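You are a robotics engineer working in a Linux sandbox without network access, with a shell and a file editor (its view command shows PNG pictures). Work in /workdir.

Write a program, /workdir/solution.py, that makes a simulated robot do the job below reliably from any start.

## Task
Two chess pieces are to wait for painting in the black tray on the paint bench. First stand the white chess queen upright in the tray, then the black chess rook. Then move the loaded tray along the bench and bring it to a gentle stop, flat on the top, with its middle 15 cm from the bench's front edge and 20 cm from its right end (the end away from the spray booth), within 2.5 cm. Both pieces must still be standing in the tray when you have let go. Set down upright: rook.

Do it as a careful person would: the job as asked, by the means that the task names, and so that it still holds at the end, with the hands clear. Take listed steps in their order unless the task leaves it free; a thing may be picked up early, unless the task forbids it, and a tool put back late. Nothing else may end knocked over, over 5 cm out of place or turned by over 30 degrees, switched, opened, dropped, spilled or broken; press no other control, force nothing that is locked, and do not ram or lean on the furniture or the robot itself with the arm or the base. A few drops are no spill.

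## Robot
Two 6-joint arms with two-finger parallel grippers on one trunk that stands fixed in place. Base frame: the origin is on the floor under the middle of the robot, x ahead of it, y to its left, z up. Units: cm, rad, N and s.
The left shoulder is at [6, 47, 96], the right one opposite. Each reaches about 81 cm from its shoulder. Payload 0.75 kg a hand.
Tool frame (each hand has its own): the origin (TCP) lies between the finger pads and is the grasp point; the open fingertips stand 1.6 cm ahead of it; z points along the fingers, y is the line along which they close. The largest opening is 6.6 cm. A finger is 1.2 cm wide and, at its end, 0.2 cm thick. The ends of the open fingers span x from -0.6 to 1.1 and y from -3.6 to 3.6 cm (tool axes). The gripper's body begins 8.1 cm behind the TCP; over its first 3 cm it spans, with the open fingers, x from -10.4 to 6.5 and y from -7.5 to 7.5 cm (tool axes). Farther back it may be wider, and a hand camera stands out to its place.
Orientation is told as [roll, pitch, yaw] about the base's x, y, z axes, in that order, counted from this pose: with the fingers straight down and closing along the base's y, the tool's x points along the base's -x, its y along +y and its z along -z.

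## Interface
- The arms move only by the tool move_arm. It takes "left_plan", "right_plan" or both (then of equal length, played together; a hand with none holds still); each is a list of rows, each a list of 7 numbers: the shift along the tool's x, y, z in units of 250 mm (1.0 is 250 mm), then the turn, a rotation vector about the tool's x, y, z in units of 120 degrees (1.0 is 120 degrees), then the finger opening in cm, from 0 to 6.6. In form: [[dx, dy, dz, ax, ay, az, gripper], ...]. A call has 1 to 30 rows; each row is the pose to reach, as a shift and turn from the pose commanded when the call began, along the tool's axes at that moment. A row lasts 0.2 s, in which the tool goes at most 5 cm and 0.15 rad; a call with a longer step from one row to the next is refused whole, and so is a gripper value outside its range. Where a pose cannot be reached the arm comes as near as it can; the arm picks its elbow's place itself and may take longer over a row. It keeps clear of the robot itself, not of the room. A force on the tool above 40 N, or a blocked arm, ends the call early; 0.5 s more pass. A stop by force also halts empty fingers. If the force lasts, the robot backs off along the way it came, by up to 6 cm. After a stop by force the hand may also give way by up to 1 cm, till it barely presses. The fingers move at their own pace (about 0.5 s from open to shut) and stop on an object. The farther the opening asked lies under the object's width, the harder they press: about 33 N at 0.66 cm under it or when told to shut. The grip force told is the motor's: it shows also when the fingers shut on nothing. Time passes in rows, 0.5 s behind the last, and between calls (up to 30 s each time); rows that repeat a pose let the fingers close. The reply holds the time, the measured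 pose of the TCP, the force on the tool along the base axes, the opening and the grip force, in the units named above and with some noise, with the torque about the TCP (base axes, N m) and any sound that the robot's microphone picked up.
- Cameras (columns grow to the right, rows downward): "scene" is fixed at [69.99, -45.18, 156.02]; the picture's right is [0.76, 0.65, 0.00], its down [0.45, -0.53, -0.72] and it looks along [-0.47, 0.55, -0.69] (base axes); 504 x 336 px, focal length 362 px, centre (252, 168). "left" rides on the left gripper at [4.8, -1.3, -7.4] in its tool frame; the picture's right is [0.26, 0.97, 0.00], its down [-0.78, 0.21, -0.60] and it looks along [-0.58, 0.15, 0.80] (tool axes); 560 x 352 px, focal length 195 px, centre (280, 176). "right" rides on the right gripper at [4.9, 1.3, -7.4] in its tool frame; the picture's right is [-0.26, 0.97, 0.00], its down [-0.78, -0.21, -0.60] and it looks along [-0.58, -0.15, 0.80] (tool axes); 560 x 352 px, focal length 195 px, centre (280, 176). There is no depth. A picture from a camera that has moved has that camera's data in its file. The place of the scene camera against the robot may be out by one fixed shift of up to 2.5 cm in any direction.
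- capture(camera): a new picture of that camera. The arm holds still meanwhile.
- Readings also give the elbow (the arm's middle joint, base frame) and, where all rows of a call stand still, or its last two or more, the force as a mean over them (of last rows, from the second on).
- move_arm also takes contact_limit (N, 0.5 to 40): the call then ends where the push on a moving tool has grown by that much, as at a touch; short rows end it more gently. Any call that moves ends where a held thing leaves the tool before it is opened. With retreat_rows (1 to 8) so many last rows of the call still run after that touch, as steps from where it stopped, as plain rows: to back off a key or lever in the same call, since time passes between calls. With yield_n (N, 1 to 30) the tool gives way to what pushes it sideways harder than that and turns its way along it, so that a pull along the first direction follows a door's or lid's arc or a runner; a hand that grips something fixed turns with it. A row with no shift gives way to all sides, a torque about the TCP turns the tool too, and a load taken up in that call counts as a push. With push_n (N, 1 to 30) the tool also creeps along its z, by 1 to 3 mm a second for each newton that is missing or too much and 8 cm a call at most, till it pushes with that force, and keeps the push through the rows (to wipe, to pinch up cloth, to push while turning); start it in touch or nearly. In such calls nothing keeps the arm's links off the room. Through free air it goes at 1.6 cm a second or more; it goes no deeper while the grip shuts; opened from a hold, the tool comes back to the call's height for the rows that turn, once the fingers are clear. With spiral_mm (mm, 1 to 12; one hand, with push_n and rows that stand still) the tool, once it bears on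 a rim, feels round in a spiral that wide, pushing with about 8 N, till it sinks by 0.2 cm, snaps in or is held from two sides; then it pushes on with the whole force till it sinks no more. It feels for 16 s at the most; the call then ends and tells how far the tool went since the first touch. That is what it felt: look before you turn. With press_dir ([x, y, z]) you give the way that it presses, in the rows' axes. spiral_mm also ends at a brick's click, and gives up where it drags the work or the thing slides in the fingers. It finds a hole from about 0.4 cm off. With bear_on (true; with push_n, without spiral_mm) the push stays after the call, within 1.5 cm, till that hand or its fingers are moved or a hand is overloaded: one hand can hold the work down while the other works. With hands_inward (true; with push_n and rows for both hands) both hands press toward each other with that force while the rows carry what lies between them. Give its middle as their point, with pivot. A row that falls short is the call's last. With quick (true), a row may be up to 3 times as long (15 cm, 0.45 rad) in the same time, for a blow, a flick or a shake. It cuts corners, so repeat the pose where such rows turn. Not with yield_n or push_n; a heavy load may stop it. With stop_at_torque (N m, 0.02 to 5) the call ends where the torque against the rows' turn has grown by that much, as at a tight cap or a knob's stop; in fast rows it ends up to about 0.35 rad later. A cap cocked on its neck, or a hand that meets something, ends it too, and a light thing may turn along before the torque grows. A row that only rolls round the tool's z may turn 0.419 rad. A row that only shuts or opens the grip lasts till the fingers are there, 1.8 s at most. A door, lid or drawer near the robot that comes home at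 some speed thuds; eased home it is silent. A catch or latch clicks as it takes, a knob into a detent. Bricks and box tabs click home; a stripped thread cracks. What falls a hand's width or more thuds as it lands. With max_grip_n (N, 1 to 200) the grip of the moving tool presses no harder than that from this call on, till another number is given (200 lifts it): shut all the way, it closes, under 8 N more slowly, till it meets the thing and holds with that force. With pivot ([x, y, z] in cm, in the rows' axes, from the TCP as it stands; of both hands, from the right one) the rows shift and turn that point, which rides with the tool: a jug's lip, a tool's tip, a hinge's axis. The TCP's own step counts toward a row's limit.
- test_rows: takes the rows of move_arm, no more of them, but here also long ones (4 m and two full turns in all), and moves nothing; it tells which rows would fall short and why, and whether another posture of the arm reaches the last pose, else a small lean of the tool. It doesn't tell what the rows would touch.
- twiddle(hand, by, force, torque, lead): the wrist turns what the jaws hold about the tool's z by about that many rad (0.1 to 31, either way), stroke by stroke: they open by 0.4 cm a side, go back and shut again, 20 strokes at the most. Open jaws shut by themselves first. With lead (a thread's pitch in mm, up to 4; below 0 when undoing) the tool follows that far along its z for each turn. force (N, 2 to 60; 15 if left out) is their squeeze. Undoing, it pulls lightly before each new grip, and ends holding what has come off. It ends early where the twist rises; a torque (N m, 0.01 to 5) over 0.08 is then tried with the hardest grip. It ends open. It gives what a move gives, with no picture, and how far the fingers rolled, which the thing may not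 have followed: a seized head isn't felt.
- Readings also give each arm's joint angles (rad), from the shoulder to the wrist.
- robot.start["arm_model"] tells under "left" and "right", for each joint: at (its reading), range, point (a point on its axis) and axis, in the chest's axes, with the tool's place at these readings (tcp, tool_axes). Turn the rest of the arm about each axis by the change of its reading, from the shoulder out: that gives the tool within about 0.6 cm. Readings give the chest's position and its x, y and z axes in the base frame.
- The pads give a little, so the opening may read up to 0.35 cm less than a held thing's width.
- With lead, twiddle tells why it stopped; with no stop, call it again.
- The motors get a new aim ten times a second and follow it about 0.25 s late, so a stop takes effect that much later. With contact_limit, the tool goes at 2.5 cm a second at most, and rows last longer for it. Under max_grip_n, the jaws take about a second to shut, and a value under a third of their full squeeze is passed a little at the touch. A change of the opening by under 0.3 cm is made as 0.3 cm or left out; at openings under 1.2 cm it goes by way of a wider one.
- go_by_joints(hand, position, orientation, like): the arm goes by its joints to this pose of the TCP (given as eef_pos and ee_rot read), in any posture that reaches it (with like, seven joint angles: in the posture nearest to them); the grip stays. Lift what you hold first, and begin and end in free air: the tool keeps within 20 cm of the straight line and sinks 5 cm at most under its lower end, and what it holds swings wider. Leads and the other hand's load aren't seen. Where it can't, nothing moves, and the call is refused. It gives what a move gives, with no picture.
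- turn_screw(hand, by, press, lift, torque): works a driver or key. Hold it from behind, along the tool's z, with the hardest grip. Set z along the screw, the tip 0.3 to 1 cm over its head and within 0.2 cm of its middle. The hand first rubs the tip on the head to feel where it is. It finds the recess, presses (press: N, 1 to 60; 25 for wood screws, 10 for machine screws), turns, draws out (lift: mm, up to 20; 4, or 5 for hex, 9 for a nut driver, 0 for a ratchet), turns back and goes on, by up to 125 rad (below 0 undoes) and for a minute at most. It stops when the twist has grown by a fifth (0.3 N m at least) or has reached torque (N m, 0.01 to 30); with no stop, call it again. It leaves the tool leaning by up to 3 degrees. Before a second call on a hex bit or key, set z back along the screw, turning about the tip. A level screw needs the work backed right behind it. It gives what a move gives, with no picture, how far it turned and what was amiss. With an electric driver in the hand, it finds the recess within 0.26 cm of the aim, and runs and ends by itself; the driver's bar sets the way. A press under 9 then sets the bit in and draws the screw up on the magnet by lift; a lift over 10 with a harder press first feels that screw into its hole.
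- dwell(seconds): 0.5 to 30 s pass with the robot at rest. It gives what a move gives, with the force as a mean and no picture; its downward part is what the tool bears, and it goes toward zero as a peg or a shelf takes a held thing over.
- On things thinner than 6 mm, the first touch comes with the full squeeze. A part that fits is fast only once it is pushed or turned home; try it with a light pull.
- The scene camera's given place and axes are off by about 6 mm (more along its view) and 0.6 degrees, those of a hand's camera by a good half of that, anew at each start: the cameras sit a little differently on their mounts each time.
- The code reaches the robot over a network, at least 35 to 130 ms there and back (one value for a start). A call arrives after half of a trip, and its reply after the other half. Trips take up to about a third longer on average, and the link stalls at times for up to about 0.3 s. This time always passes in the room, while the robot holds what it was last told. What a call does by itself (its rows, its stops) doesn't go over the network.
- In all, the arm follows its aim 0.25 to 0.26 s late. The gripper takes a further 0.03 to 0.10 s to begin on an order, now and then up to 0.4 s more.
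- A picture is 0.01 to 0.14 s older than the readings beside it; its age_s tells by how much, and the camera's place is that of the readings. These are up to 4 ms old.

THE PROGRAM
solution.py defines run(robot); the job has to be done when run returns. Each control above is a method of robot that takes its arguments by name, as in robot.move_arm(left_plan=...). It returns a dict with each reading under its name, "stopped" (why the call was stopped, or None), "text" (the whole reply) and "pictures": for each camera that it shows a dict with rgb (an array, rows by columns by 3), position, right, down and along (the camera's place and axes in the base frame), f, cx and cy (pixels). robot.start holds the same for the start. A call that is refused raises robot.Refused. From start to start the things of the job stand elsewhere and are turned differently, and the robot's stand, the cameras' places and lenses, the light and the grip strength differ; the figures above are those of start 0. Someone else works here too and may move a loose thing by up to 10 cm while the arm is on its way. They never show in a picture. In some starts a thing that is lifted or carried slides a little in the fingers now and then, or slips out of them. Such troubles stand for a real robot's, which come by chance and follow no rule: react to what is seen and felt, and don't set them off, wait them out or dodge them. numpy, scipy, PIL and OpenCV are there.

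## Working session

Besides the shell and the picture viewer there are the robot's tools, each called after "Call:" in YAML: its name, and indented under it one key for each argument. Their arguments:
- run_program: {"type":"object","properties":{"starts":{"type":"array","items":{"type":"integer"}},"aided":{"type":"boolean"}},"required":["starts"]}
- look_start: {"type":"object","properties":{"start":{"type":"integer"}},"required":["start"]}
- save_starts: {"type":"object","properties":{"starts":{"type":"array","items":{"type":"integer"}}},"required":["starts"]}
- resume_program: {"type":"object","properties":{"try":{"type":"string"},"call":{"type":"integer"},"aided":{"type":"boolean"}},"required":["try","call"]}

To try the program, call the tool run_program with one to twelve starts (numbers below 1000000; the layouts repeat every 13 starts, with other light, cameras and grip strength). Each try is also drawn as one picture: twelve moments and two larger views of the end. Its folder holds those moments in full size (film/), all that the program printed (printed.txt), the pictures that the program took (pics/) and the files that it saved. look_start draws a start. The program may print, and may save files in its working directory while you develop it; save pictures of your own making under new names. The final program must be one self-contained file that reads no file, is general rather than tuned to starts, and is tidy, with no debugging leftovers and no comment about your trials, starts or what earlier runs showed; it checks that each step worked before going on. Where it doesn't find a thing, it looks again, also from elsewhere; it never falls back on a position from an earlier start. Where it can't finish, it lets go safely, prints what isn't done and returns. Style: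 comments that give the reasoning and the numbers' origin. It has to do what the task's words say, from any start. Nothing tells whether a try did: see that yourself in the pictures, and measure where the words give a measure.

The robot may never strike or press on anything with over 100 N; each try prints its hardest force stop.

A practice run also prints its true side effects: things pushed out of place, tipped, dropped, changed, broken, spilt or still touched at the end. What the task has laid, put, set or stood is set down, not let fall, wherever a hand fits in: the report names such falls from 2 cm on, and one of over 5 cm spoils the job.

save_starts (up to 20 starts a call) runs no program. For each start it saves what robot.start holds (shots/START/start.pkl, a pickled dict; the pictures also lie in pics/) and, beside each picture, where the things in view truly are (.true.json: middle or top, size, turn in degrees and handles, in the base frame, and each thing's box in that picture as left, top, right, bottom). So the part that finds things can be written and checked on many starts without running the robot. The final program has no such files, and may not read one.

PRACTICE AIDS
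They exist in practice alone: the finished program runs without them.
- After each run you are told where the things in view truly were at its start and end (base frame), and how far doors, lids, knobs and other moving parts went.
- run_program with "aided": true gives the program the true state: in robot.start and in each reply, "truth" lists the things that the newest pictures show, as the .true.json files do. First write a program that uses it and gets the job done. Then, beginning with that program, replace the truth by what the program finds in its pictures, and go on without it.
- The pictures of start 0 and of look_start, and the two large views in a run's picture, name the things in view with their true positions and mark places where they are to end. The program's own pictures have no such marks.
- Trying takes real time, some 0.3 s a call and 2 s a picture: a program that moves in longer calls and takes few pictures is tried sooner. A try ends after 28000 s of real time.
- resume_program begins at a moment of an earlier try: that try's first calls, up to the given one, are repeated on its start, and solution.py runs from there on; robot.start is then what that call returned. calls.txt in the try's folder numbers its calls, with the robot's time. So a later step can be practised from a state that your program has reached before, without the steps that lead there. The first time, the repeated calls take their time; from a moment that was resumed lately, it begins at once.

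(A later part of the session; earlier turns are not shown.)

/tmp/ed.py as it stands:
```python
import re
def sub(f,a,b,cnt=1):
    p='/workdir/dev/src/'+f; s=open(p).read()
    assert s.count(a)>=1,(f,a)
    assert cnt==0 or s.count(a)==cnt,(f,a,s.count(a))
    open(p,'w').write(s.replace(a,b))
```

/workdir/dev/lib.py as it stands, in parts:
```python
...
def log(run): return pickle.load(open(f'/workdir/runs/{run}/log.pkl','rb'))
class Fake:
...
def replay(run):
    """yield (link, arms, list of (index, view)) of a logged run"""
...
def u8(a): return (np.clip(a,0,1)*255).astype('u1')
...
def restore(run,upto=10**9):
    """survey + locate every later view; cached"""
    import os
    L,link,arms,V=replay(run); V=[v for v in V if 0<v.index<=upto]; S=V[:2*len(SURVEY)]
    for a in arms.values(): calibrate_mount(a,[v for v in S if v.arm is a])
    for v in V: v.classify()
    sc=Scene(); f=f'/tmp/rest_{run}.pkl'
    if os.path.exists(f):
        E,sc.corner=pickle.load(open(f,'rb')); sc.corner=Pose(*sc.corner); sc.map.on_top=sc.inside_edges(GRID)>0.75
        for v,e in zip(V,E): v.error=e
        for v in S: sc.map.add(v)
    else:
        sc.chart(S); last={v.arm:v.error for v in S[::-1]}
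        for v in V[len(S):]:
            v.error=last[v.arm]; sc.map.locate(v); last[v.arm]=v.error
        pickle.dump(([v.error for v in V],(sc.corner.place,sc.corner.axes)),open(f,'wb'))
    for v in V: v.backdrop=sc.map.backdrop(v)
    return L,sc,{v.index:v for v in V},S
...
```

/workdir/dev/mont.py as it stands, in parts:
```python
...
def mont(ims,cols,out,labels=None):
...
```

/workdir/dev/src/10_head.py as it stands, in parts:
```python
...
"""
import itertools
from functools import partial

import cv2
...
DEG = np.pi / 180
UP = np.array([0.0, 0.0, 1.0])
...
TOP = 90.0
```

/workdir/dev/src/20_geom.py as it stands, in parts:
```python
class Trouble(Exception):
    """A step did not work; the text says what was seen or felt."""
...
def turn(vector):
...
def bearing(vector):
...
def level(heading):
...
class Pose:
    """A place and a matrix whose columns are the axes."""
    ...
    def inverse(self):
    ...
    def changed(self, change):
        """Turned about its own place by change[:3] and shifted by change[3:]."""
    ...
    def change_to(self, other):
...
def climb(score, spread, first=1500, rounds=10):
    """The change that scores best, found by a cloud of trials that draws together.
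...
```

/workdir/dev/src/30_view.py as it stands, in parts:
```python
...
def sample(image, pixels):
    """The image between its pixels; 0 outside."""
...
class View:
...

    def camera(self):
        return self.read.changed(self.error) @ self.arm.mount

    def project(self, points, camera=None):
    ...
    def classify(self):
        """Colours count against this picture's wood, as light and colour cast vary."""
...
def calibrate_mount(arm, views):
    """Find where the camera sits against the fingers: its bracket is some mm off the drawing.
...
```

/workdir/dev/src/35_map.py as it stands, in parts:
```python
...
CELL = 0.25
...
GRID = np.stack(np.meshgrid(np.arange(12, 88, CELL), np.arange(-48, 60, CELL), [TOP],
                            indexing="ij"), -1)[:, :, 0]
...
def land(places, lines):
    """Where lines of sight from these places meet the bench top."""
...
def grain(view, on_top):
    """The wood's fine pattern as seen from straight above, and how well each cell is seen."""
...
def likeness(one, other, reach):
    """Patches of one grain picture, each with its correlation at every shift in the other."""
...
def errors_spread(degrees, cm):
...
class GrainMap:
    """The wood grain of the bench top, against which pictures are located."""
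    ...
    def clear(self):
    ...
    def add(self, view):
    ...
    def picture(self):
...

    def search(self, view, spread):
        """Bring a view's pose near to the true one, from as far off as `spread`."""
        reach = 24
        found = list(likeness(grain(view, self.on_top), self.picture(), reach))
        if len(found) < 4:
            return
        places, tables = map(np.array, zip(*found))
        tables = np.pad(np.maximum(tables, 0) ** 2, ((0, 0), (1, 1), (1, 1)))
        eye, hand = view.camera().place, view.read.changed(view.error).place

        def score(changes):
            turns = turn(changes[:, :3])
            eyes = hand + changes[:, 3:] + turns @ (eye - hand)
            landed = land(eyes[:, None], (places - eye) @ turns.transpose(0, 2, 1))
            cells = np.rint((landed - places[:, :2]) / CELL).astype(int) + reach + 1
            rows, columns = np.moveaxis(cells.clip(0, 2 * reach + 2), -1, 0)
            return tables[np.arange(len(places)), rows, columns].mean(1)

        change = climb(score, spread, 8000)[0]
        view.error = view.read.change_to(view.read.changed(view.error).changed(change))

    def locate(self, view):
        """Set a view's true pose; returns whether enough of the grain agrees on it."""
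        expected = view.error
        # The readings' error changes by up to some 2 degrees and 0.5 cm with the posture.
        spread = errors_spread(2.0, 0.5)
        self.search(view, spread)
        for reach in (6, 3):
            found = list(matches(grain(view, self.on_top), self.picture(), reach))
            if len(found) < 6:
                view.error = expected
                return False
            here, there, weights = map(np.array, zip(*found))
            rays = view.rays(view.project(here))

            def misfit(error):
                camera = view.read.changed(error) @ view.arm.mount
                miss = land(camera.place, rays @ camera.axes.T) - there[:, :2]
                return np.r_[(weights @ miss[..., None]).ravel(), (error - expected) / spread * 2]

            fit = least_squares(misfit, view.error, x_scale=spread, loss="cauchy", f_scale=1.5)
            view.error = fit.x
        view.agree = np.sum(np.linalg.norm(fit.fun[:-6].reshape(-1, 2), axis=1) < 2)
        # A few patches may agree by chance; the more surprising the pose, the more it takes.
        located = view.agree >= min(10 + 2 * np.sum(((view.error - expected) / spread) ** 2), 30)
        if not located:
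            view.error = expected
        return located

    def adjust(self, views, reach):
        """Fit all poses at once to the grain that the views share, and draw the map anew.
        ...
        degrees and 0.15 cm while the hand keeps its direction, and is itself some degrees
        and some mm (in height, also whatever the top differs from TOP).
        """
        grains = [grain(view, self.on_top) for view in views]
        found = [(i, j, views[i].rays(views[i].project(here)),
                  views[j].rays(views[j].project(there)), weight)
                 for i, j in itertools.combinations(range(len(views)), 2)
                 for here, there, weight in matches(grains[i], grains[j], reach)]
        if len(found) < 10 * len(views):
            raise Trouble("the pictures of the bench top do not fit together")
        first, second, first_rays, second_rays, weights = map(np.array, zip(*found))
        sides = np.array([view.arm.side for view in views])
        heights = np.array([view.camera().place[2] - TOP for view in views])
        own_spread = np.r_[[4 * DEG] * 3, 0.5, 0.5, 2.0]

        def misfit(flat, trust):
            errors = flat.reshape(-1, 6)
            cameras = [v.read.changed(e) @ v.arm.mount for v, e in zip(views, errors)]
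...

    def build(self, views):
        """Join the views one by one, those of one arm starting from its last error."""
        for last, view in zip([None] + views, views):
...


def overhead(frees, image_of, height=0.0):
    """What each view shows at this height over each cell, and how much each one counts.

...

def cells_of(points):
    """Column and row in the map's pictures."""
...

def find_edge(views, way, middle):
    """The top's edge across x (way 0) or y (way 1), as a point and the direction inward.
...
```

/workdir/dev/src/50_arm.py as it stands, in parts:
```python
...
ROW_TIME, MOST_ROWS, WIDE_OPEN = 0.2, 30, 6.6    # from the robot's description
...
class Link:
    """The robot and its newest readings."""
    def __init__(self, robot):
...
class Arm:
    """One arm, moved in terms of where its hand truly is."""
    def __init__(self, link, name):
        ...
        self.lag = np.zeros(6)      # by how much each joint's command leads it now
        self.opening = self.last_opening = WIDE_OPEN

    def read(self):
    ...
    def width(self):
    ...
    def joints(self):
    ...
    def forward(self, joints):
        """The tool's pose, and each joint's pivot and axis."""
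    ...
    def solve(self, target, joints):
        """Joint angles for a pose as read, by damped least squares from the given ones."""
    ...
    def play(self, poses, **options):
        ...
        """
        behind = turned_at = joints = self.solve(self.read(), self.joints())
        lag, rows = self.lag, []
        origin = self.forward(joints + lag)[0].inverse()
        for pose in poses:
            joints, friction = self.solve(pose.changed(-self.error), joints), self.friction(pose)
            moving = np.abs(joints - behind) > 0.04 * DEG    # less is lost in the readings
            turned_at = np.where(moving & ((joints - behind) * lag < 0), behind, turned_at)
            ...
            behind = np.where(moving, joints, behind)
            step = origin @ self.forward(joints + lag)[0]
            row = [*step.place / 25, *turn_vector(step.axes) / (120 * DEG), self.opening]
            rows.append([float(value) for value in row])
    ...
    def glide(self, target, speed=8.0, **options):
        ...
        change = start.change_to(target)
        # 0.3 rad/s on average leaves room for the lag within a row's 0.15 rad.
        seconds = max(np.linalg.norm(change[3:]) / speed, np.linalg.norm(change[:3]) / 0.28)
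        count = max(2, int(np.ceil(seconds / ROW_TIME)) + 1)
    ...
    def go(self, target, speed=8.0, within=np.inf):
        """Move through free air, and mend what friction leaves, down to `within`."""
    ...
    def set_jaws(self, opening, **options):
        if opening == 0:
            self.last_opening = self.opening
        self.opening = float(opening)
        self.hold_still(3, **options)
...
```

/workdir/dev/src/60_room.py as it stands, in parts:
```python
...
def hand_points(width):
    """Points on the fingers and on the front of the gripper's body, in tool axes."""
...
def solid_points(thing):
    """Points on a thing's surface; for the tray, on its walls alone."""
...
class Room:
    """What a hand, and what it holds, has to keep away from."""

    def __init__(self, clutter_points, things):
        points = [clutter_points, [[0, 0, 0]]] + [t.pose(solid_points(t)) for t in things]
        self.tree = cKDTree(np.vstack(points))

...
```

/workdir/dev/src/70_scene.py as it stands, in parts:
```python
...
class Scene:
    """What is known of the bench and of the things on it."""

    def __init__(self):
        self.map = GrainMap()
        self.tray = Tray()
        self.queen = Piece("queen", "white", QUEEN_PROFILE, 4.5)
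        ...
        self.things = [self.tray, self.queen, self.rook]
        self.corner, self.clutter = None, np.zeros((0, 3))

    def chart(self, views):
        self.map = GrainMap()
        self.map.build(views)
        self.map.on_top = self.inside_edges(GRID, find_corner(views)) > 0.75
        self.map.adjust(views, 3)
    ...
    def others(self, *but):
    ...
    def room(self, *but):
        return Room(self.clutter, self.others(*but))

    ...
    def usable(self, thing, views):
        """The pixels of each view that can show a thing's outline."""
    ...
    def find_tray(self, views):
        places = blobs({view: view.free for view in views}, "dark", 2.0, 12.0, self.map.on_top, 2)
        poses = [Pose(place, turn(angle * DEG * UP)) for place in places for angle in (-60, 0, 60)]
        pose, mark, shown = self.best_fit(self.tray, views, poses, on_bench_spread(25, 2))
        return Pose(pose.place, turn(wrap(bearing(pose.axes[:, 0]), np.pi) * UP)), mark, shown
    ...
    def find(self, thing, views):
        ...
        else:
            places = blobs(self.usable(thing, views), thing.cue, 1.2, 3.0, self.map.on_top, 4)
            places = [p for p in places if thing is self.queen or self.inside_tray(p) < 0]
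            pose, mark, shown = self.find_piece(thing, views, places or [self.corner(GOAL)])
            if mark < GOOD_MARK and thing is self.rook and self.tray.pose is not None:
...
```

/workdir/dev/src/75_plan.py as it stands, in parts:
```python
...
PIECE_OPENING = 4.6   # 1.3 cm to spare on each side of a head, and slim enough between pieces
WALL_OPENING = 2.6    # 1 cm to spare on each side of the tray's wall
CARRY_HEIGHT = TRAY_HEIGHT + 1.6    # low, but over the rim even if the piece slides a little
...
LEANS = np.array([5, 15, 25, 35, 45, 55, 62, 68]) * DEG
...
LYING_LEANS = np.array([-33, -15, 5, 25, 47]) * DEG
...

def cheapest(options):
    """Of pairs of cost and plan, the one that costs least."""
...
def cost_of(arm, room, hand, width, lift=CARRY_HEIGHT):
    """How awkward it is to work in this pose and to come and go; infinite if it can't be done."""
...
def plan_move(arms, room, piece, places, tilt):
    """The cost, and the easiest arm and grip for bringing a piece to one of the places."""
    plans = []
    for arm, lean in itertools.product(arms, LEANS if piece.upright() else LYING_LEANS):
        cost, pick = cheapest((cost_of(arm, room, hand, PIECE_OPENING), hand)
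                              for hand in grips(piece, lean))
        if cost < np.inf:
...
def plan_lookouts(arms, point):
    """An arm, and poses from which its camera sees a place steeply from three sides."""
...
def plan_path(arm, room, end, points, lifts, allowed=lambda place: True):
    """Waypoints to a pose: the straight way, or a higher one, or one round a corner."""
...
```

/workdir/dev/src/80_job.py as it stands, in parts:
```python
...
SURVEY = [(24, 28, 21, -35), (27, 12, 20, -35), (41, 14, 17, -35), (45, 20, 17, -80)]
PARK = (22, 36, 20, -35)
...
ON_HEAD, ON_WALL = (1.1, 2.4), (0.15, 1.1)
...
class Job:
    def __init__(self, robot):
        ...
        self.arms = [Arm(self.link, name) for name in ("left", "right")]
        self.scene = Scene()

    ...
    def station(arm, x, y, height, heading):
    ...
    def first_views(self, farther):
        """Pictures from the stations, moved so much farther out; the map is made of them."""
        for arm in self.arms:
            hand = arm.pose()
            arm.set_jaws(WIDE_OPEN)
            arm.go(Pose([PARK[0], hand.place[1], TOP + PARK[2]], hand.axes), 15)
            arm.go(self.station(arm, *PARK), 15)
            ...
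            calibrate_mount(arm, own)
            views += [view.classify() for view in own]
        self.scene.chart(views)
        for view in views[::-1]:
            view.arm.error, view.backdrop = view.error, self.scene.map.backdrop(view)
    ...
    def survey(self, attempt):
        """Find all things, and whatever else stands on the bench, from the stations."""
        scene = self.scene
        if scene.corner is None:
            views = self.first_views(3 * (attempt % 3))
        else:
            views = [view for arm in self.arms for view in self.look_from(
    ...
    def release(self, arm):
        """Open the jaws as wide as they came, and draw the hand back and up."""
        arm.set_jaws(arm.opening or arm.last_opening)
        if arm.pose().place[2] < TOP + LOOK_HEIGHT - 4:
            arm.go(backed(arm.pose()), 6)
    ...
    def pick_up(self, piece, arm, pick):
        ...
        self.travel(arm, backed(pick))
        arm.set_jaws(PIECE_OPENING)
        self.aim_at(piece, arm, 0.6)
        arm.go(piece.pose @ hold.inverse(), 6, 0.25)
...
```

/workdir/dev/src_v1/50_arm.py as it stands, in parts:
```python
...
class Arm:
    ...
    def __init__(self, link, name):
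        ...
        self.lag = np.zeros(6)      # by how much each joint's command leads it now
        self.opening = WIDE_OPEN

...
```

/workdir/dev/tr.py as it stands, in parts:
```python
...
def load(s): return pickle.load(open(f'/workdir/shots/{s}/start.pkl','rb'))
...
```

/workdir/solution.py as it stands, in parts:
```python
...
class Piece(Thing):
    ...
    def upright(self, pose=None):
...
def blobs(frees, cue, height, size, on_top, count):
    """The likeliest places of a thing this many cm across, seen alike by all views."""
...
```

```bash
cd /workdir/dev; cat > c13.py <<'EOF'
from lib import *
# row limits: walk an ideal arm between lookouts
L=log('016_start12023'); link=Link(Fake(L)); arms=[Arm(link,n) for n in('left','right')]
rng=np.random.default_rng(0); worst=[]
state={}
for a in arms:
    state[a.name]=[a.read(),a.joints()]
    a.read=(lambda a=a:state[a.name][0]); a.joints=(lambda a=a:state[a.name][1])
cur={}
def call(control,**k):
    a=cur['a']; rows=np.array(k[a.name+'_plan']); P=[Pose([0,0,0])]+[Pose(r[:3]*25,turn(r[3:6]*120*DEG)) for r in rows]
    d=np.array([p.change_to(q) for p,q in zip(P,P[1:])]); ang=np.linalg.norm(d[:,:3],axis=1).max(); cm=np.linalg.norm(d[:,3:],axis=1).max()
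    j=state[a.name][1]; miss=0; lim=0
    for p in cur['poses']:
        t=p.changed(-a.error); j=a.solve(t,j); miss=max(miss,np.linalg.norm(a.forward(j)[0].place-t.place)); lim=max(lim,(a.limits[:,0]-j).max(),(j-a.limits[:,1]).max())
    state[a.name]=[a.forward(j)[0],j]
    worst.append((ang,cm,miss,lim))
    if ang>0.15 or cm>5 or lim>0: print(a.name,f'{ang:.3f} {cm:.1f} miss {miss:.1f} lim {lim:.2f}',cur['poses'][0].place,cur['poses'][-1].place,j)
    return {'stopped':None}
link.call=call
for a in arms:
    def play(poses,a=a,f=a.play,**o): cur.update(a=a,poses=poses); return f(poses,**o)
    a.play=play
room=Room(np.zeros((0,3)),[])
for n in range(int(sys.argv[1])):
    pt=np.array([rng.uniform(25,75),rng.uniform(-28,40),92]); arm,poses=plan_lookouts(arms,pt); arm.error=rng.normal(size=6)*errors_spread(3,.3)
    for end in poses+([Job.station(arm,*PARK)] if n%2 else []):
        for p in plan_path(arm,room,end,hand_points(6.6),(0,2,4,7)): arm.go(p,12)
print(np.percentile(worst,[50,90,99,100],axis=0))
EOF
python3 c13.py 120 | tail -30
```

```text
[[0.08 1.87 0.   0.  ]
 [0.08 3.28 0.   0.  ]
 [0.1  3.4  0.   0.  ]
 [0.1  3.75 0.   0.  ]]
```

```bash
cd /workdir/dev; cat > /tmp/e4.py <<'EOF'
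exec(open('/tmp/ed.py').read())
s=open('/workdir/dev/src/35_map.py').read()
a=s.index("    def search(self, view, spread):"); b=s.index("    def locate(self, view):")
s=s[:a]+'''    def search(self, views, spread):
        """Bring views of one arm near to their true poses, from as far off as `spread`."""
        reach = 32    # cells: the 8 cm that 10 degrees make at the far side of the bench
        found = [(view.camera().place, view.hand().place, place, table) for view in views
                 for place, table in likeness(grain(view, self.on_top), self.picture(), reach)]
        if len(found) < 4:
            return
        eyes, hands, places, tables = map(np.array, zip(*found))
        tables = np.pad(np.maximum(tables, 0) ** 2, ((0, 0), (1, 1), (1, 1)))

        def score(changes):
            turns = turn(changes[:, :3]).transpose(0, 2, 1)
            landed = land(hands + changes[:, None, 3:] + (eyes - hands) @ turns,
                          (places - eyes) @ turns)
            cells = np.rint((landed - places[:, :2]) / CELL).astype(int) + reach + 1
            rows, columns = np.moveaxis(cells.clip(0, 2 * reach + 2), -1, 0)
            return tables[np.arange(len(places)), rows, columns].mean(1)

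        change = climb(score, spread, 8000)[0]
        for view in views:
            view.error = view.read.change_to(view.hand().changed(change))

'''+s[b:]
a=s.index("    def build(self, views):"); b=s.index("def overhead(")
s=s[:a]+'''    def build(self, first, second):
        """Make the map from the views of two arms.

        The arms may be 10 degrees off each other, too much for patches of grain to look alike.
        So each arm's views are joined on their own, which levels them, and only then the two.
        """
        for views in (first, second):
            self.clear()
            for last, view in zip(views[:1] + views, views):
                view.error = last.error
                self.search([view], errors_spread(2.0, 0.7))
                self.add(view)
            for reach in (8, 4):
                self.adjust(views, reach)
        self.search(first, np.r_[0.7 * DEG, 0.7 * DEG, 4 * DEG, 1.2, 1.2, 0.7])
        for reach in (8, 4):
            self.adjust(first + second, reach)


'''+s[b:]
open('/workdir/dev/src/35_map.py','w').write(s)
sub('35_map.py','''        self.search(view, spread)
        for reach in (6, 3):''','''        self.search([view], spread)
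        for reach in (6, 3):''')
sub('35_map.py','''        if len(found) < 10 * len(views):
            raise Trouble("the pictures of the bench top do not fit together")
''','''        # Two views that fit share some 90 patches of grain; by chance, under 10.
        pairs = Counter(match[:2] for match in found)
        self.pairs = pairs
        if sum(count > 20 for count in pairs.values()) < len(views) * (len(views) - 1) / 4:
            raise Trouble("the pictures of the bench top do not fit together")
''')
sub('30_view.py','''    def camera(self):
        return self.read.changed(self.error) @ self.arm.mount
''','''    def hand(self):
        return self.read.changed(self.error)

    def camera(self):
        return self.hand() @ self.arm.mount
''')
sub('10_head.py','import itertools\n','import itertools\nfrom collections import Counter\n')
sub('70_scene.py','''    def chart(self, views):
        self.map = GrainMap()
        self.map.build(views)
''','''    def chart(self, left, right):
        self.map, views = GrainMap(), left + right
        self.map.build(left, right)
''')
sub('50_arm.py','''        behind = turned_at = joints = self.solve(self.read(), self.joints())
        lag, rows = self.lag, []
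        origin = self.forward(joints + lag)[0].inverse()
        for pose in poses:
            joints, friction = self.solve(pose.changed(-self.error), joints), self.friction(pose)
''','''        def command(aim):
            return aim.changed(self.forward(joints)[0].change_to(self.forward(joints + lag)[0]))

        behind = turned_at = joints = self.solve(self.read(), self.joints())
        lag, rows = self.lag, []
        origin = command(self.read()).inverse()
        for aim in (pose.changed(-self.error) for pose in poses):
            joints, friction = self.solve(aim, joints), self.friction(aim)
''')
sub('50_arm.py','''            step = origin @ self.forward(joints + lag)[0]
''','''            step = origin @ command(aim)
''')
sub('50_arm.py','''        # 0.3 rad/s on average leaves room for the lag within a row's 0.15 rad.
''','''        # A mean of 0.27 rad/s peaks at 0.08 rad a row, and the lags may add 0.065 to that.
''')
sub('50_arm.py','/ 0.28)','/ 0.27)')
sub('80_job.py','''            views += [view.classify() for view in own]
        self.scene.chart(views)
''','''            views += [view.classify() for view in own]
        self.scene.chart(views[:len(SURVEY)], views[len(SURVEY):])
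''')
sub('80_job.py',', 15)',', 12)',0)
EOF
python3 /tmp/e4.py; sed -i 's/sc.chart(S);/sc.chart(S[:4],S[4:]);/' lib.py
cat > c14.py <<'EOF'
from lib import *
import time,os
note=lambda t:None
CORN={0:(24,-25),1:(29,-25),2:(24,-30),3:(29,-25),4:(34,-30),5:(24,-20),6:(24,-20),7:(24,-20),8:(34,-25),9:(24,-25),10:(24,-25),11:(29,-25),12:(29,-20)}
runs=[os.path.basename(d) for p in sys.argv[2:] for d in sorted(glob.glob(f'/workdir/runs/{p}*'))][int(sys.argv[1])::2]
for run in runs:
    L,link,arms,V=replay(run); S=[v for v in V if v.index>0][:8]; t=time.process_time()
    for a in arms.values(): calibrate_mount(a,[v for v in S if v.arm is a])
    for v in S: v.classify()
    sc=Scene()
    try: sc.chart(S[:4],S[4:])
    except Trouble as e: print(run,e,sorted(sc.map.pairs.values())); continue
    P=sc.map.pairs; cross=[P[i,j] for i in range(4) for j in range(4,8)]; own=[P[i,j] for i in range(8) for j in range(i+1,8) if (i<4)==(j<4)]
    st=int(run.split('start')[1])%13
    print(run,'own',min(own),'cross',min(cross),'corner',sc.corner.place[:2]-CORN[st],f'{bearing(sc.corner.axes[:,0])/DEG:.1f}','L',S[0].error[:3]/DEG,'R',S[4].error[:3]/DEG,f'{time.process_time()-t:.0f}s',flush=True)
EOF
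export OMP_NUM_THREADS=1 OPENBLAS_NUM_THREADS=1; (python3 c14.py 0 016 015 013 > /tmp/o0 & python3 c14.py 1 016 015 013 > /tmp/o1; wait); cat /tmp/o0 /tmp/o1
```

```text
016_start1001 own 53 cross 69 corner [ 0.25 -0.15] 0.4 L [-0.39 -1.3  -2.18] R [ 0.26 -1.53 -2.87] 17s
016_start11021 own 74 cross 67 corner [ 0.15 -0.68] 0.5 L [0.57 0.16 1.62] R [ 1.69 -2.42  1.44] 17s
016_start2003 own 68 cross 54 corner [-0.25 -0.12] 0.3 L [0.15 1.27 0.71] R [-2.42 -0.5   1.54] 16s
016_start4007 own 66 cross 45 corner [ 0.32 -0.71] 0.7 L [0.21 3.26 2.73] R [ 1.49 -1.52  1.2 ] 16s
016_start6011 own 64 cross 63 corner [ 0.25 -0.27] 0.5 L [ 0.9  -0.59 -0.05] R [1.99 1.75 0.92] 16s
016_start8015 own 65 cross 46 corner [ 0.5  -0.07] 0.3 L [-3.16 -0.46 -0.59] R [ 0.44 -1.52  4.68] 16s
015_start27 own 61 cross 53 corner [-0.25 -0.41] 0.5 L [-0.28  0.95  1.04] R [-2.56 -0.49  2.24] 17s
015_start30 own 63 cross 58 corner [0.44 0.37] 0.6 L [-2.   -2.23  0.57] R [ 2.08  0.25 -0.33] 16s
015_start32 own 67 cross 58 corner [-0.29 -0.25] -0.4 L [-1.61  1.73 -0.2 ] R [-3.84 -3.95  5.5 ] 17s
015_start35 own 77 cross 72 corner [-0.66 -0.08] -0.4 L [-0.81  0.13  1.14] R [-4.61 -2.76  2.63] 18s
013_start17 own 69 cross 58 corner [0.25 0.18] 0.3 L [-1.77 -1.81  0.41] R [ 2.24  0.44 -0.32] 17s
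013_start28 own 107 cross 99 corner [ 0.25 -0.19] 0.3 L [ 0.37 -1.21  0.92] R [ 1.02 -2.23 -0.77] 21s
016_start10019 own 88 cross 87 corner [-0.69 -0.  ] -0.6 L [-1.29  0.32  0.84] R [-4.54 -2.89  2.14] 19s
016_start12023 the edges found do not make a square corner [42, 53, 62, 71, 77, 80, 82, 83, 85, 85, 86, 88, 88, 89, 91, 93, 95, 103, 104, 106, 108, 110, 112, 115, 115, 116, 141, 152]
016_start3005 own 111 cross 88 corner [ 0.25 -0.1 ] 0.2 L [ 0.42 -0.96  0.95] R [ 0.97 -2.63 -0.64] 19s
016_start5009 own 69 cross 57 corner [0.24 0.21] 0.3 L [-1.83 -1.8   0.81] R [1.92 0.24 0.25] 16s
016_start7013 own 82 cross 62 corner [-0.28 -0.01] -0.3 L [-1.28  1.72  0.27] R [-3.88 -4.31  5.79] 16s
016_start9017 own 70 cross 50 corner [-0.36 -0.49] 0.3 L [1.38 0.34 0.56] R [-0.52 -2.31  5.9 ] 16s
015_start29 own 69 cross 50 corner [ 0.33 -0.72] 0.7 L [-0.04  3.1   2.98] R [ 1.47 -1.67  0.68] 16s
015_start31 own 64 cross 67 corner [ 0.25 -0.22] 0.4 L [ 0.75 -0.54  0.69] R [2.09 1.36 1.39] 16s
015_start34 own 67 cross 53 corner [ 0.   -0.55] 0.5 L [1.59 0.6  0.59] R [-1.06 -2.36  5.97] 16s
015_start36 own 82 cross 62 corner [ 0.02 -0.8 ] 0.7 L [0.44 0.42 1.84] R [ 1.46 -2.09  1.53] 17s
013_start26 own 50 cross 65 corner [-0.13 -0.18] 0.1 L [-0.17 -1.7  -2.32] R [-0.03 -1.86 -3.09] 16s
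013_start33 own 81 cross 70 corner [ 0.5  -0.11] 0.4 L [-3.57 -0.47 -0.26] R [-0.05 -1.53  4.19] 17s
```

```bash
cd /workdir/dev; cat > c15.py <<'EOF'
from lib import *
run=sys.argv[1]
L,link,arms,V=replay(run); S=[v for v in V if v.index>0][:8]
for a in arms.values(): calibrate_mount(a,[v for v in S if v.arm is a])
for v in S: v.classify()
m=GrainMap(); m.build(S[:4],S[4:])
for v in S: print('  ',v.index,v.arm.name,v.error[:3]/DEG,v.error[3:])
ims=[]
for way,mid in((0,[30.,5,TOP]),(1,[55.,-25,TOP])):
    p,d=find_edge(S,way,np.array(mid)); print(p,bearing(d)/DEG)
    values, weights = overhead({view: view.free for view in S}, lambda view: view.cues["top"])
    eyes = np.array([view.camera().place[way] for view in S])
    weights = weights ** 2 * (GRID[..., way] < eyes[:, None, None] - 1)
    top = ((values * weights).sum(0) / (weights.sum(0) + 1e-6)); im=np.dstack([u8(top)]*3); im[~weights.any(0)]=(0,0,90)
    for t in np.arange(-35,35,2.): cv2.circle(im,tuple(np.rint(cells_of(p+t*np.cross(UP,d))).astype(int)),1,(255,0,255),-1)
    ims.append(im)
ims.append(np.dstack([u8(m.picture()[0]*6+.5)]*3))
mont(ims,3,'m1.png',['front','end','grain'])
EOF
python3 c15.py 016_start12023
```

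```text
   8 left [ 0.03  2.64 -0.8 ] [-0.19  0.38 -0.21]
   10 left [ 0.71  2.48 -0.66] [-0.11  0.5  -0.21]
   12 left [-0.07  2.58 -0.76] [-0.09  0.23 -0.24]
   14 left [-0.6   2.77 -1.12] [-0.02  0.17 -0.04]
   17 right [-3.65 -4.77 -2.  ] [ 0.42 -0.57 -0.01]
   19 right [-2.42 -5.4  -1.84] [ 0.2  -0.07  0.07]
   21 right [-4.12 -4.41 -1.87] [-0.07 -0.23 -0.13]
   23 right [-5.43 -3.3  -1.95] [-0.13 -0.42 -0.39]
[28.67  4.9  90.  ] -0.43937419145786244
[ 55.   -25.24  90.  ] 90.22782309244658
```

View /workdir/dev/m1.png

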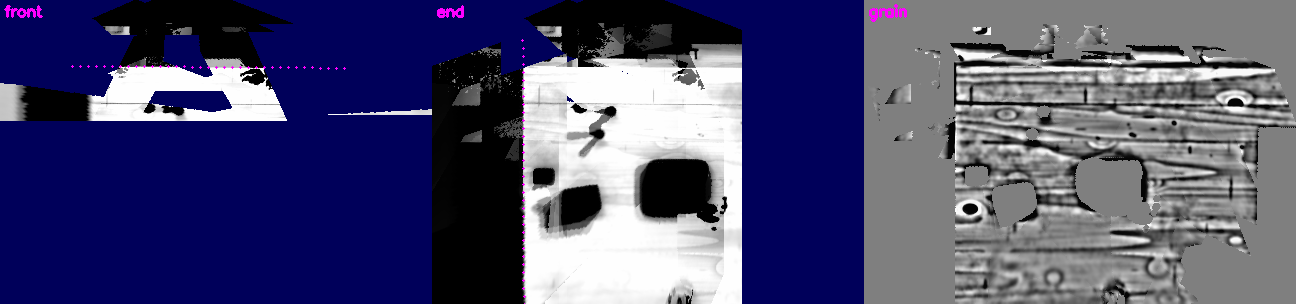

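```bash
cd /workdir/dev; cat > /tmp/e5.py <<'EOF'
exec(open('/tmp/ed.py').read())
s=open('/workdir/dev/src/35_map.py').read()
a=s.index("def find_edge(")
s=s[:a]+'''def find_edge(views, middle, heading, play):
    """An edge of the top near this point, as a point on it and the heading inward from it.

    `play` is how far the heading may be off. A view counts only where it looks out over the
    edge, for the bench's faces are wood too.
    """
    values, weights = overhead({view: view.free for view in views}, lambda view: view.cues["top"])
    outward = np.array([(view.camera().place - GRID) @ level(heading) > 1 for view in views])
    weights = weights ** 2 * outward
    top = ((values * weights).sum(0) / (weights.sum(0) + 1e-6)).astype(np.float32)
    seen = cv2.erode(weights.any(0).astype(np.float32), np.ones((3, 3)), borderValue=0)
    along = np.arange(-35, 35, 0.5)[:, None]
    for spread, depths in (([play, 10.0], (0.5, 1.5, 3.0)), ([play / 4, 0.5], (0.25, 0.6))):
        def score(changes):
            inward = (turn(changes[:, :1] * UP) @ level(heading))[:, None]
            line = middle + changes[:, 1, None, None] * inward + along * np.cross(UP, inward)
            sides = [cells_of(line + np.multiply.outer([cm, -cm], inward)) for cm in depths]
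            return np.mean([(sample(top, inner) - sample(top, outer)) * sample(seen, inner)
                            * sample(seen, outer) for inner, outer in sides], 0).sum(1) * 0.5

        (angle, shift), length = climb(score, np.array(spread), 3000)
        heading += angle
        middle = middle + shift * level(heading)
    note(f"edge {middle} {heading / DEG:.1f} length {length:.1f}")
    if length < 3:    # cm of edge, if it had full contrast
        raise Trouble("an edge of the bench is not to be seen")
    return middle, heading


def find_corner(views):
    """The top's front right corner, with x across the bench and y along it.

    The search begins where the edges of a bench that suits the arms' reach would be. Far more
    of the end is seen than of the front, so the end gives the direction of both.
    """
    end, along = find_edge(views, np.array([55.0, -25.0, TOP]), np.pi / 2, 4 * DEG)
    front, across = find_edge(views, np.array([30.0, 5.0, TOP]), along - np.pi / 2, 0.0)
    return Pose(front + level(along) * ((end - front) @ level(along)), turn(across * UP))
'''
open('/workdir/dev/src/35_map.py','w').write(s)
EOF
python3 /tmp/e5.py; sed -i 's/^note=lambda t:None/N=[]; note=N.append/; s/f.{time.process_time()-t:.0f}s./[n.split()[-1] for n in N[-4:]]/' c14.py; sed -i "s/'L',S\[0\].error\[:3\]\/DEG,'R',S\[4\].error\[:3\]\/DEG,//" c14.py
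export OMP_NUM_THREADS=1 OPENBLAS_NUM_THREADS=1; (python3 c14.py 0 016 011 > /tmp/o0 & python3 c14.py 1 016 011 > /tmp/o1; wait); cat /tmp/o0 /tmp/o1
```

```text
edge [ 55.   -24.77  90.  ] 90.7 length 43.4
edge [24.12  4.93 90.  ] 0.7 length 17.4
edge [ 55.   -24.77  90.  ] 90.7 length 43.3
edge [24.12  4.93 90.  ] 0.7 length 17.5
016_start1001 own 53 cross 69 corner [ 0.49 -0.15] 0.7 []
edge [ 55.01 -25.27  90.  ] 90.8 length 42.0
edge [24.05  4.92 90.  ] 0.8 length 15.5
edge [ 55.   -25.27  90.  ] 90.8 length 42.0
edge [24.05  4.92 90.  ] 0.8 length 15.5
016_start11021 own 74 cross 67 corner [ 0.46 -0.68] 0.8 []
edge [ 55.   -24.88  90.  ] 90.5 length 43.9
edge [28.74  4.99 90.  ] 0.5 length 17.7
edge [ 55.   -24.87  90.  ] 90.5 length 44.0
edge [28.74  4.99 90.  ] 0.5 length 17.6
016_start2003 own 68 cross 54 corner [ 0.02 -0.11] 0.5 []
edge [ 55.01 -25.34  90.  ] 90.9 length 44.4
edge [29.06  4.99 90.  ] 0.9 length 15.2
edge [ 55.01 -25.32  90.  ] 90.9 length 44.6
edge [29.06  4.99 90.  ] 0.9 length 15.3
016_start4007 own 65 cross 45 corner [ 0.53 -0.71] 0.9 []
edge [ 54.89 -19.69  90.  ] 91.1 length 46.1
edge [24.07  4.89 90.  ] 1.1 length 22.6
edge [ 54.89 -19.68  90.  ] 91.1 length 45.9
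edge [24.08  4.89 90.  ] 1.1 length 22.6
016_start6011 own 64 cross 63 corner [ 0.55 -0.25] 1.1 []
edge [ 54.94 -19.76  90.  ] 90.6 length 45.3
edge [24.47  4.94 90.  ] 0.6 length 24.5
edge [ 54.94 -19.74  90.  ] 90.6 length 45.4
edge [24.42  4.94 90.  ] 0.6 length 24.5
016_start8015 own 65 cross 46 corner [ 0.69 -0.06] 0.6 []
edge [ 55.   -25.02  90.  ] 90.6 length 45.1
edge [28.59  4.99 90.  ] 0.6 length 16.0
edge [ 55.   -24.99  90.  ] 90.7 length 44.9
edge [28.58  4.98 90.  ] 0.7 length 15.9
011_start14 own 69 cross 61 corner [-0.06 -0.3 ] 0.7 []
edge [ 55.01 -25.29  90.  ] 90.8 length 45.9
edge [29.02  4.99 90.  ] 0.8 length 16.4
edge [ 55.01 -25.29  90.  ] 90.8 length 46.0
edge [29.02  4.99 90.  ] 0.8 length 16.5
011_start16 own 68 cross 52 corner [ 0.43 -0.63] 0.8 []
edge [ 54.89 -19.69  90.  ] 91.0 length 45.3
edge [24.19  4.9  90.  ] 1.0 length 19.9
edge [ 54.9  -19.69  90.  ] 91.0 length 45.5
edge [24.18  4.9  90.  ] 1.0 length 20.2
011_start18 own 60 cross 64 corner [ 0.61 -0.2 ] 1.0 []
edge [ 54.93 -19.72  90.  ] 90.7 length 43.9
edge [24.4   4.93 90.  ] 0.7 length 20.1
edge [ 54.93 -19.73  90.  ] 90.7 length 44.0
edge [24.4   4.93 90.  ] 0.7 length 20.4
011_start20 own 70 cross 53 corner [ 0.69 -0.08] 0.7 []
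edge [ 55.   -24.92  90.  ] 90.4 length 42.8
edge [23.66  4.96 90.  ] 0.4 length 19.0
edge [ 55.   -24.92  90.  ] 90.4 length 42.9
edge [23.65  4.96 90.  ] 0.4 length 19.1
011_start22 own 81 cross 72 corner [-0.15 -0.13] 0.4 []
edge [ 55.   -25.29  90.  ] 90.6 length 45.5
edge [28.51  4.99 90.  ] 0.6 length 16.5
edge [ 55.   -25.27  90.  ] 90.6 length 45.3
edge [28.51  4.99 90.  ] 0.6 length 16.5
011_start24 own 81 cross 43 corner [-0.19 -0.54] 0.6 []
edge [ 55. -25.  90.] 90.0 length 42.2
edge [23.75  5.   90.  ] -0.0 length 19.6
edge [ 55. -25.  90.] 90.0 length 42.2
edge [23.75  5.   90.  ] 0.0 length 19.2
016_start10019 own 88 cross 87 corner [-0.25 -0.  ] 0.0 []
edge [ 55.   -25.24  90.  ] 90.2 length 45.2
edge [28.45  4.99 90.  ] 0.2 length 13.7
edge [ 55.   -25.23  90.  ] 90.4 length 45.0
edge [28.47  4.99 90.  ] 0.4 length 13.3
016_start12023 own 83 cross 42 corner [-0.33 -0.41] 0.4 []
edge [ 55.09 -29.87  90.  ] 90.5 length 43.3
edge [24.12  4.95 90.  ] 0.5 length 22.4
edge [ 55.09 -29.86  90.  ] 90.5 length 42.7
edge [24.11  4.95 90.  ] 0.5 length 22.4
016_start3005 own 111 cross 88 corner [ 0.41 -0.12] 0.5 []
edge [ 55.06 -29.57  90.  ] 90.6 length 39.4
edge [34.01  5.04 90.  ] 0.6 length 21.9
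edge [ 55.06 -29.57  90.  ] 90.6 length 39.5
edge [34.01  5.04 90.  ] 0.6 length 21.9
016_start5009 own 69 cross 57 corner [0.38 0.21] 0.6 []
edge [ 55. -20.  90.] 90.0 length 41.6
edge [24.  5. 90.] 0.0 length 19.3
edge [ 55. -20.  90.] 90.0 length 41.8
edge [24.  5. 90.] 0.0 length 19.5
016_start7013 own 82 cross 62 corner [ 0.   -0.01] 0.0 []
edge [ 55.   -25.18  90.  ] 90.9 length 43.2
edge [33.71  5.06 90.  ] 0.9 length 29.9
edge [ 55.   -25.16  90.  ] 90.9 length 43.2
edge [33.71  5.06 90.  ] 0.9 length 30.0
016_start9017 own 70 cross 50 corner [ 0.17 -0.48] 0.9 []
edge [ 55.1  -29.91  90.  ] 90.8 length 41.5
edge [24.06  4.92 90.  ] 0.8 length 16.9
edge [ 55.1 -29.9  90. ] 90.7 length 41.5
edge [24.07  4.93 90.  ] 0.7 length 17.1
011_start15 own 111 cross 90 corner [ 0.51 -0.29] 0.7 []
edge [ 55.08 -29.58  90.  ] 90.6 length 39.2
edge [34.13  5.04 90.  ] 0.6 length 20.0
edge [ 55.07 -29.58  90.  ] 90.6 length 39.1
edge [34.12  5.04 90.  ] 0.6 length 19.8
011_start17 own 71 cross 59 corner [0.49 0.2 ] 0.6 []
edge [ 55.   -20.01  90.  ] 90.0 length 42.5
edge [24.  5. 90.] 0.0 length 23.1
edge [ 55.   -20.12  90.  ] 90.3 length 42.2
edge [23.92  4.97 90.  ] 0.3 length 22.3
011_start19 own 78 cross 56 corner [ 0.05 -0.29] 0.3 []
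edge [ 55.   -25.18  90.  ] 91.2 length 42.3
edge [33.73  5.08 90.  ] 1.2 length 27.5
edge [ 55.   -25.18  90.  ] 91.2 length 42.3
edge [33.72  5.08 90.  ] 1.2 length 27.8
011_start21 own 70 cross 47 corner [ 0.36 -0.61] 1.2 []
edge [ 55.   -25.06  90.  ] 91.5 length 41.5
edge [24.06  4.85 90.  ] 1.5 length 14.0
edge [ 55.   -25.06  90.  ] 91.5 length 41.5
edge [24.05  4.85 90.  ] 1.5 length 14.2
011_start23 own 60 cross 52 corner [ 0.83 -0.83] 1.5 []
edge [ 54.87 -19.71  90.  ] 91.3 length 43.4
edge [28.55  4.97 90.  ] 1.3 length 16.3
edge [ 54.88 -19.69  90.  ] 91.3 length 43.3
edge [28.54  4.97 90.  ] 1.3 length 16.3
011_start25 own 69 cross 61 corner [ 0.12 -0.28] 1.3 []
```

```bash
cd /workdir/dev; sed -i 's/    if length < 3: /    if length < 5: /; /note(f"edge/d' src/35_map.py; cat > c16.py <<'EOF'
import sys,glob,pickle,numpy as np
from scipy.spatial.transform import Rotation as R
np.set_printoptions(precision=1,suppress=True)
out={}
for d in sorted(glob.glob('/workdir/runs/01[13456]*')):
    L=pickle.load(open(d+'/log.pkl','rb')); st=int(d.split('start')[1]); seq={}
    txt=set()
    for i,(n,k,r) in enumerate(L):
        if n!='move_arm': continue
        a='left' if 'left_plan' in k else 'right'
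        T={t['name']:t for t in r.get('truth',[])}
        for line in r['text'].split('\n'):
            key=line.split(':')[0].replace('left','').replace('right','')
            if not any(w in key for w in('eef','ee_rot','force','torque','width','joint','elbow','chest')) and key!='t': txt.add(line[:80])
        for nm in('printed queen','printed rook'):
            if nm in T and 1.1<r[a+'_width']<2.4 and np.linalg.norm(np.array(T[nm]['centre'])-r[a+'_eef_pos'])<4:
                seq.setdefault(nm[8],[]).append(T[nm].get('tilt',0))
    out.setdefault(st%13,[]).append(f"{st}:{max(seq.get('q',[-1]))},{max(seq.get('r',[-1]))}"+(str(txt) if txt else ''))
for k in sorted(out): print(k,' '.join(out[k]))
EOF
python3 c16.py
```

```text
0 26:2,2 26:1,1 1001:1,3
1 14:1,1 27:1,2 2003:3,1
2 15:2,1 28:1,1 3005:1,4
3 16:1,2 29:1,2 4007:2,2
4 17:1,-1 17:1,1 30:2,2 5009:1,1
5 18:1,1 31:1,1 6011:1,1
6 19:2,2 32:2,2 7013:3,2
7 20:4,3 33:1,2 33:2,2 8015:1,2
8 21:1,2 34:1,1 9017:1,2
9 22:2,1 35:1,1 10019:1,1
10 23:1,1 36:1,1 11021:3,2
11 24:2,2 12023:-1,-1{'right hand out of reach, approached as far as the arm can: row 18 (row 18: the a', 'right hand out of reach, approached as far as the arm can: row 17 (row 17: the a'}
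12 25:1,3
```

```bash
cd /workdir/dev; cat > /tmp/e6.py <<'EOF'
exec(open('/tmp/ed.py').read())
sub('50_arm.py','''        if opening == 0:
            self.last_opening = self.opening
''','')
sub('50_arm.py','self.opening = self.last_opening = WIDE_OPEN','self.opening = WIDE_OPEN')
sub('80_job.py','''        """Open the jaws as wide as they came, and draw the hand back and up."""
        arm.set_jaws(arm.opening or arm.last_opening)
''','''        """Open the jaws no wider than there is room for, and draw the hand back and up."""
        arm.set_jaws(arm.opening or (WALL_OPENING if arm.width() < ON_WALL[1] else PIECE_OPENING))
''')
sub('75_plan.py','''WALL_OPENING = 2.6 ''','''LYING_OPENING = 3.2   # a lying piece cannot be knocked over, and may be close to a wall
WALL_OPENING = 2.6 ''')
sub('75_plan.py','''    plans = []
    for arm, lean in itertools.product(arms, LEANS if piece.upright() else LYING_LEANS):
        cost, pick = cheapest((cost_of(arm, room, hand, PIECE_OPENING), hand)
''','''    plans = []
    for arm, lean in itertools.product(arms, LEANS if piece.upright() else LYING_LEANS):
        cost, pick = cheapest((cost_of(arm, room, hand, opening_for(piece)), hand)
''')
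sub('75_plan.py','''def cheapest(options):''','''def opening_for(piece):
    return PIECE_OPENING if piece.upright() else LYING_OPENING


def cheapest(options):''')
sub('80_job.py','''        arm.set_jaws(PIECE_OPENING)
''','''        arm.set_jaws(opening_for(piece))
''')
# search only where a hand can get
sub('70_scene.py','''    def __init__(self):
        self.map = GrainMap()
''','''    def __init__(self, arms):
        # Things are sought as far out as a hand can grip; beyond, the white wall begins.
        self.in_reach = np.any([np.linalg.norm(GRID - arm.shoulder, axis=-1) < 80 for arm in arms], 0)
        self.map = GrainMap()
''')
sub('70_scene.py','''        places = blobs({view: view.free for view in views}, "dark", 2.0, 12.0, self.map.on_top, 2)
''','''        places = blobs({view: view.free for view in views}, "dark", 2.0, 12.0,
                       self.map.on_top & self.in_reach, 2)
''')
sub('70_scene.py','''            places = blobs(self.usable(thing, views), thing.cue, 1.2, 3.0, self.map.on_top, 4)
''','''            places = blobs(self.usable(thing, views), thing.cue, 1.2, 3.0,
                           self.map.on_top & self.in_reach, 4)
''')
sub('80_job.py','self.scene = Scene()','self.scene = Scene(self.arms)')
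sub('80_job.py','''        scene = self.scene
        if scene.corner is None:
            views = self.first_views(3 * (attempt % 3))
''','''        if self.scene.clutter is None:    # till all was found once, the map may be at fault
            self.scene = Scene(self.arms)
        scene = self.scene
        if scene.corner is None:
            views = self.first_views(3 * (attempt % 3))
''')
sub('70_scene.py','self.corner, self.clutter = None, np.zeros((0, 3))','self.corner = self.clutter = None')
sub('70_scene.py','''        return Room(self.clutter, self.others(*but))''','''        return Room([] if self.clutter is None else [self.clutter], self.others(*but))''')
sub('60_room.py','''    def __init__(self, clutter_points, things):
        points = [clutter_points, [[0, 0, 0]]] + [t.pose(solid_points(t)) for t in things]
''','''    def __init__(self, clouds, things):
        points = [np.zeros((1, 3)), *clouds] + [t.pose(solid_points(t)) for t in things]
''')
sub('80_job.py','''            hand = arm.pose()
            arm.set_jaws(WIDE_OPEN)
''','''            arm.error = np.zeros(6)
            hand = arm.pose()
            arm.set_jaws(WIDE_OPEN)
''')
EOF
python3 /tmp/e6.py; sed -i 's/sc=Scene()/sc=Scene(list(arms.values()))/' lib.py c14.py; cat src/*.py rec.py fault.py > ../solution.py
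```

```text
(no output)
```

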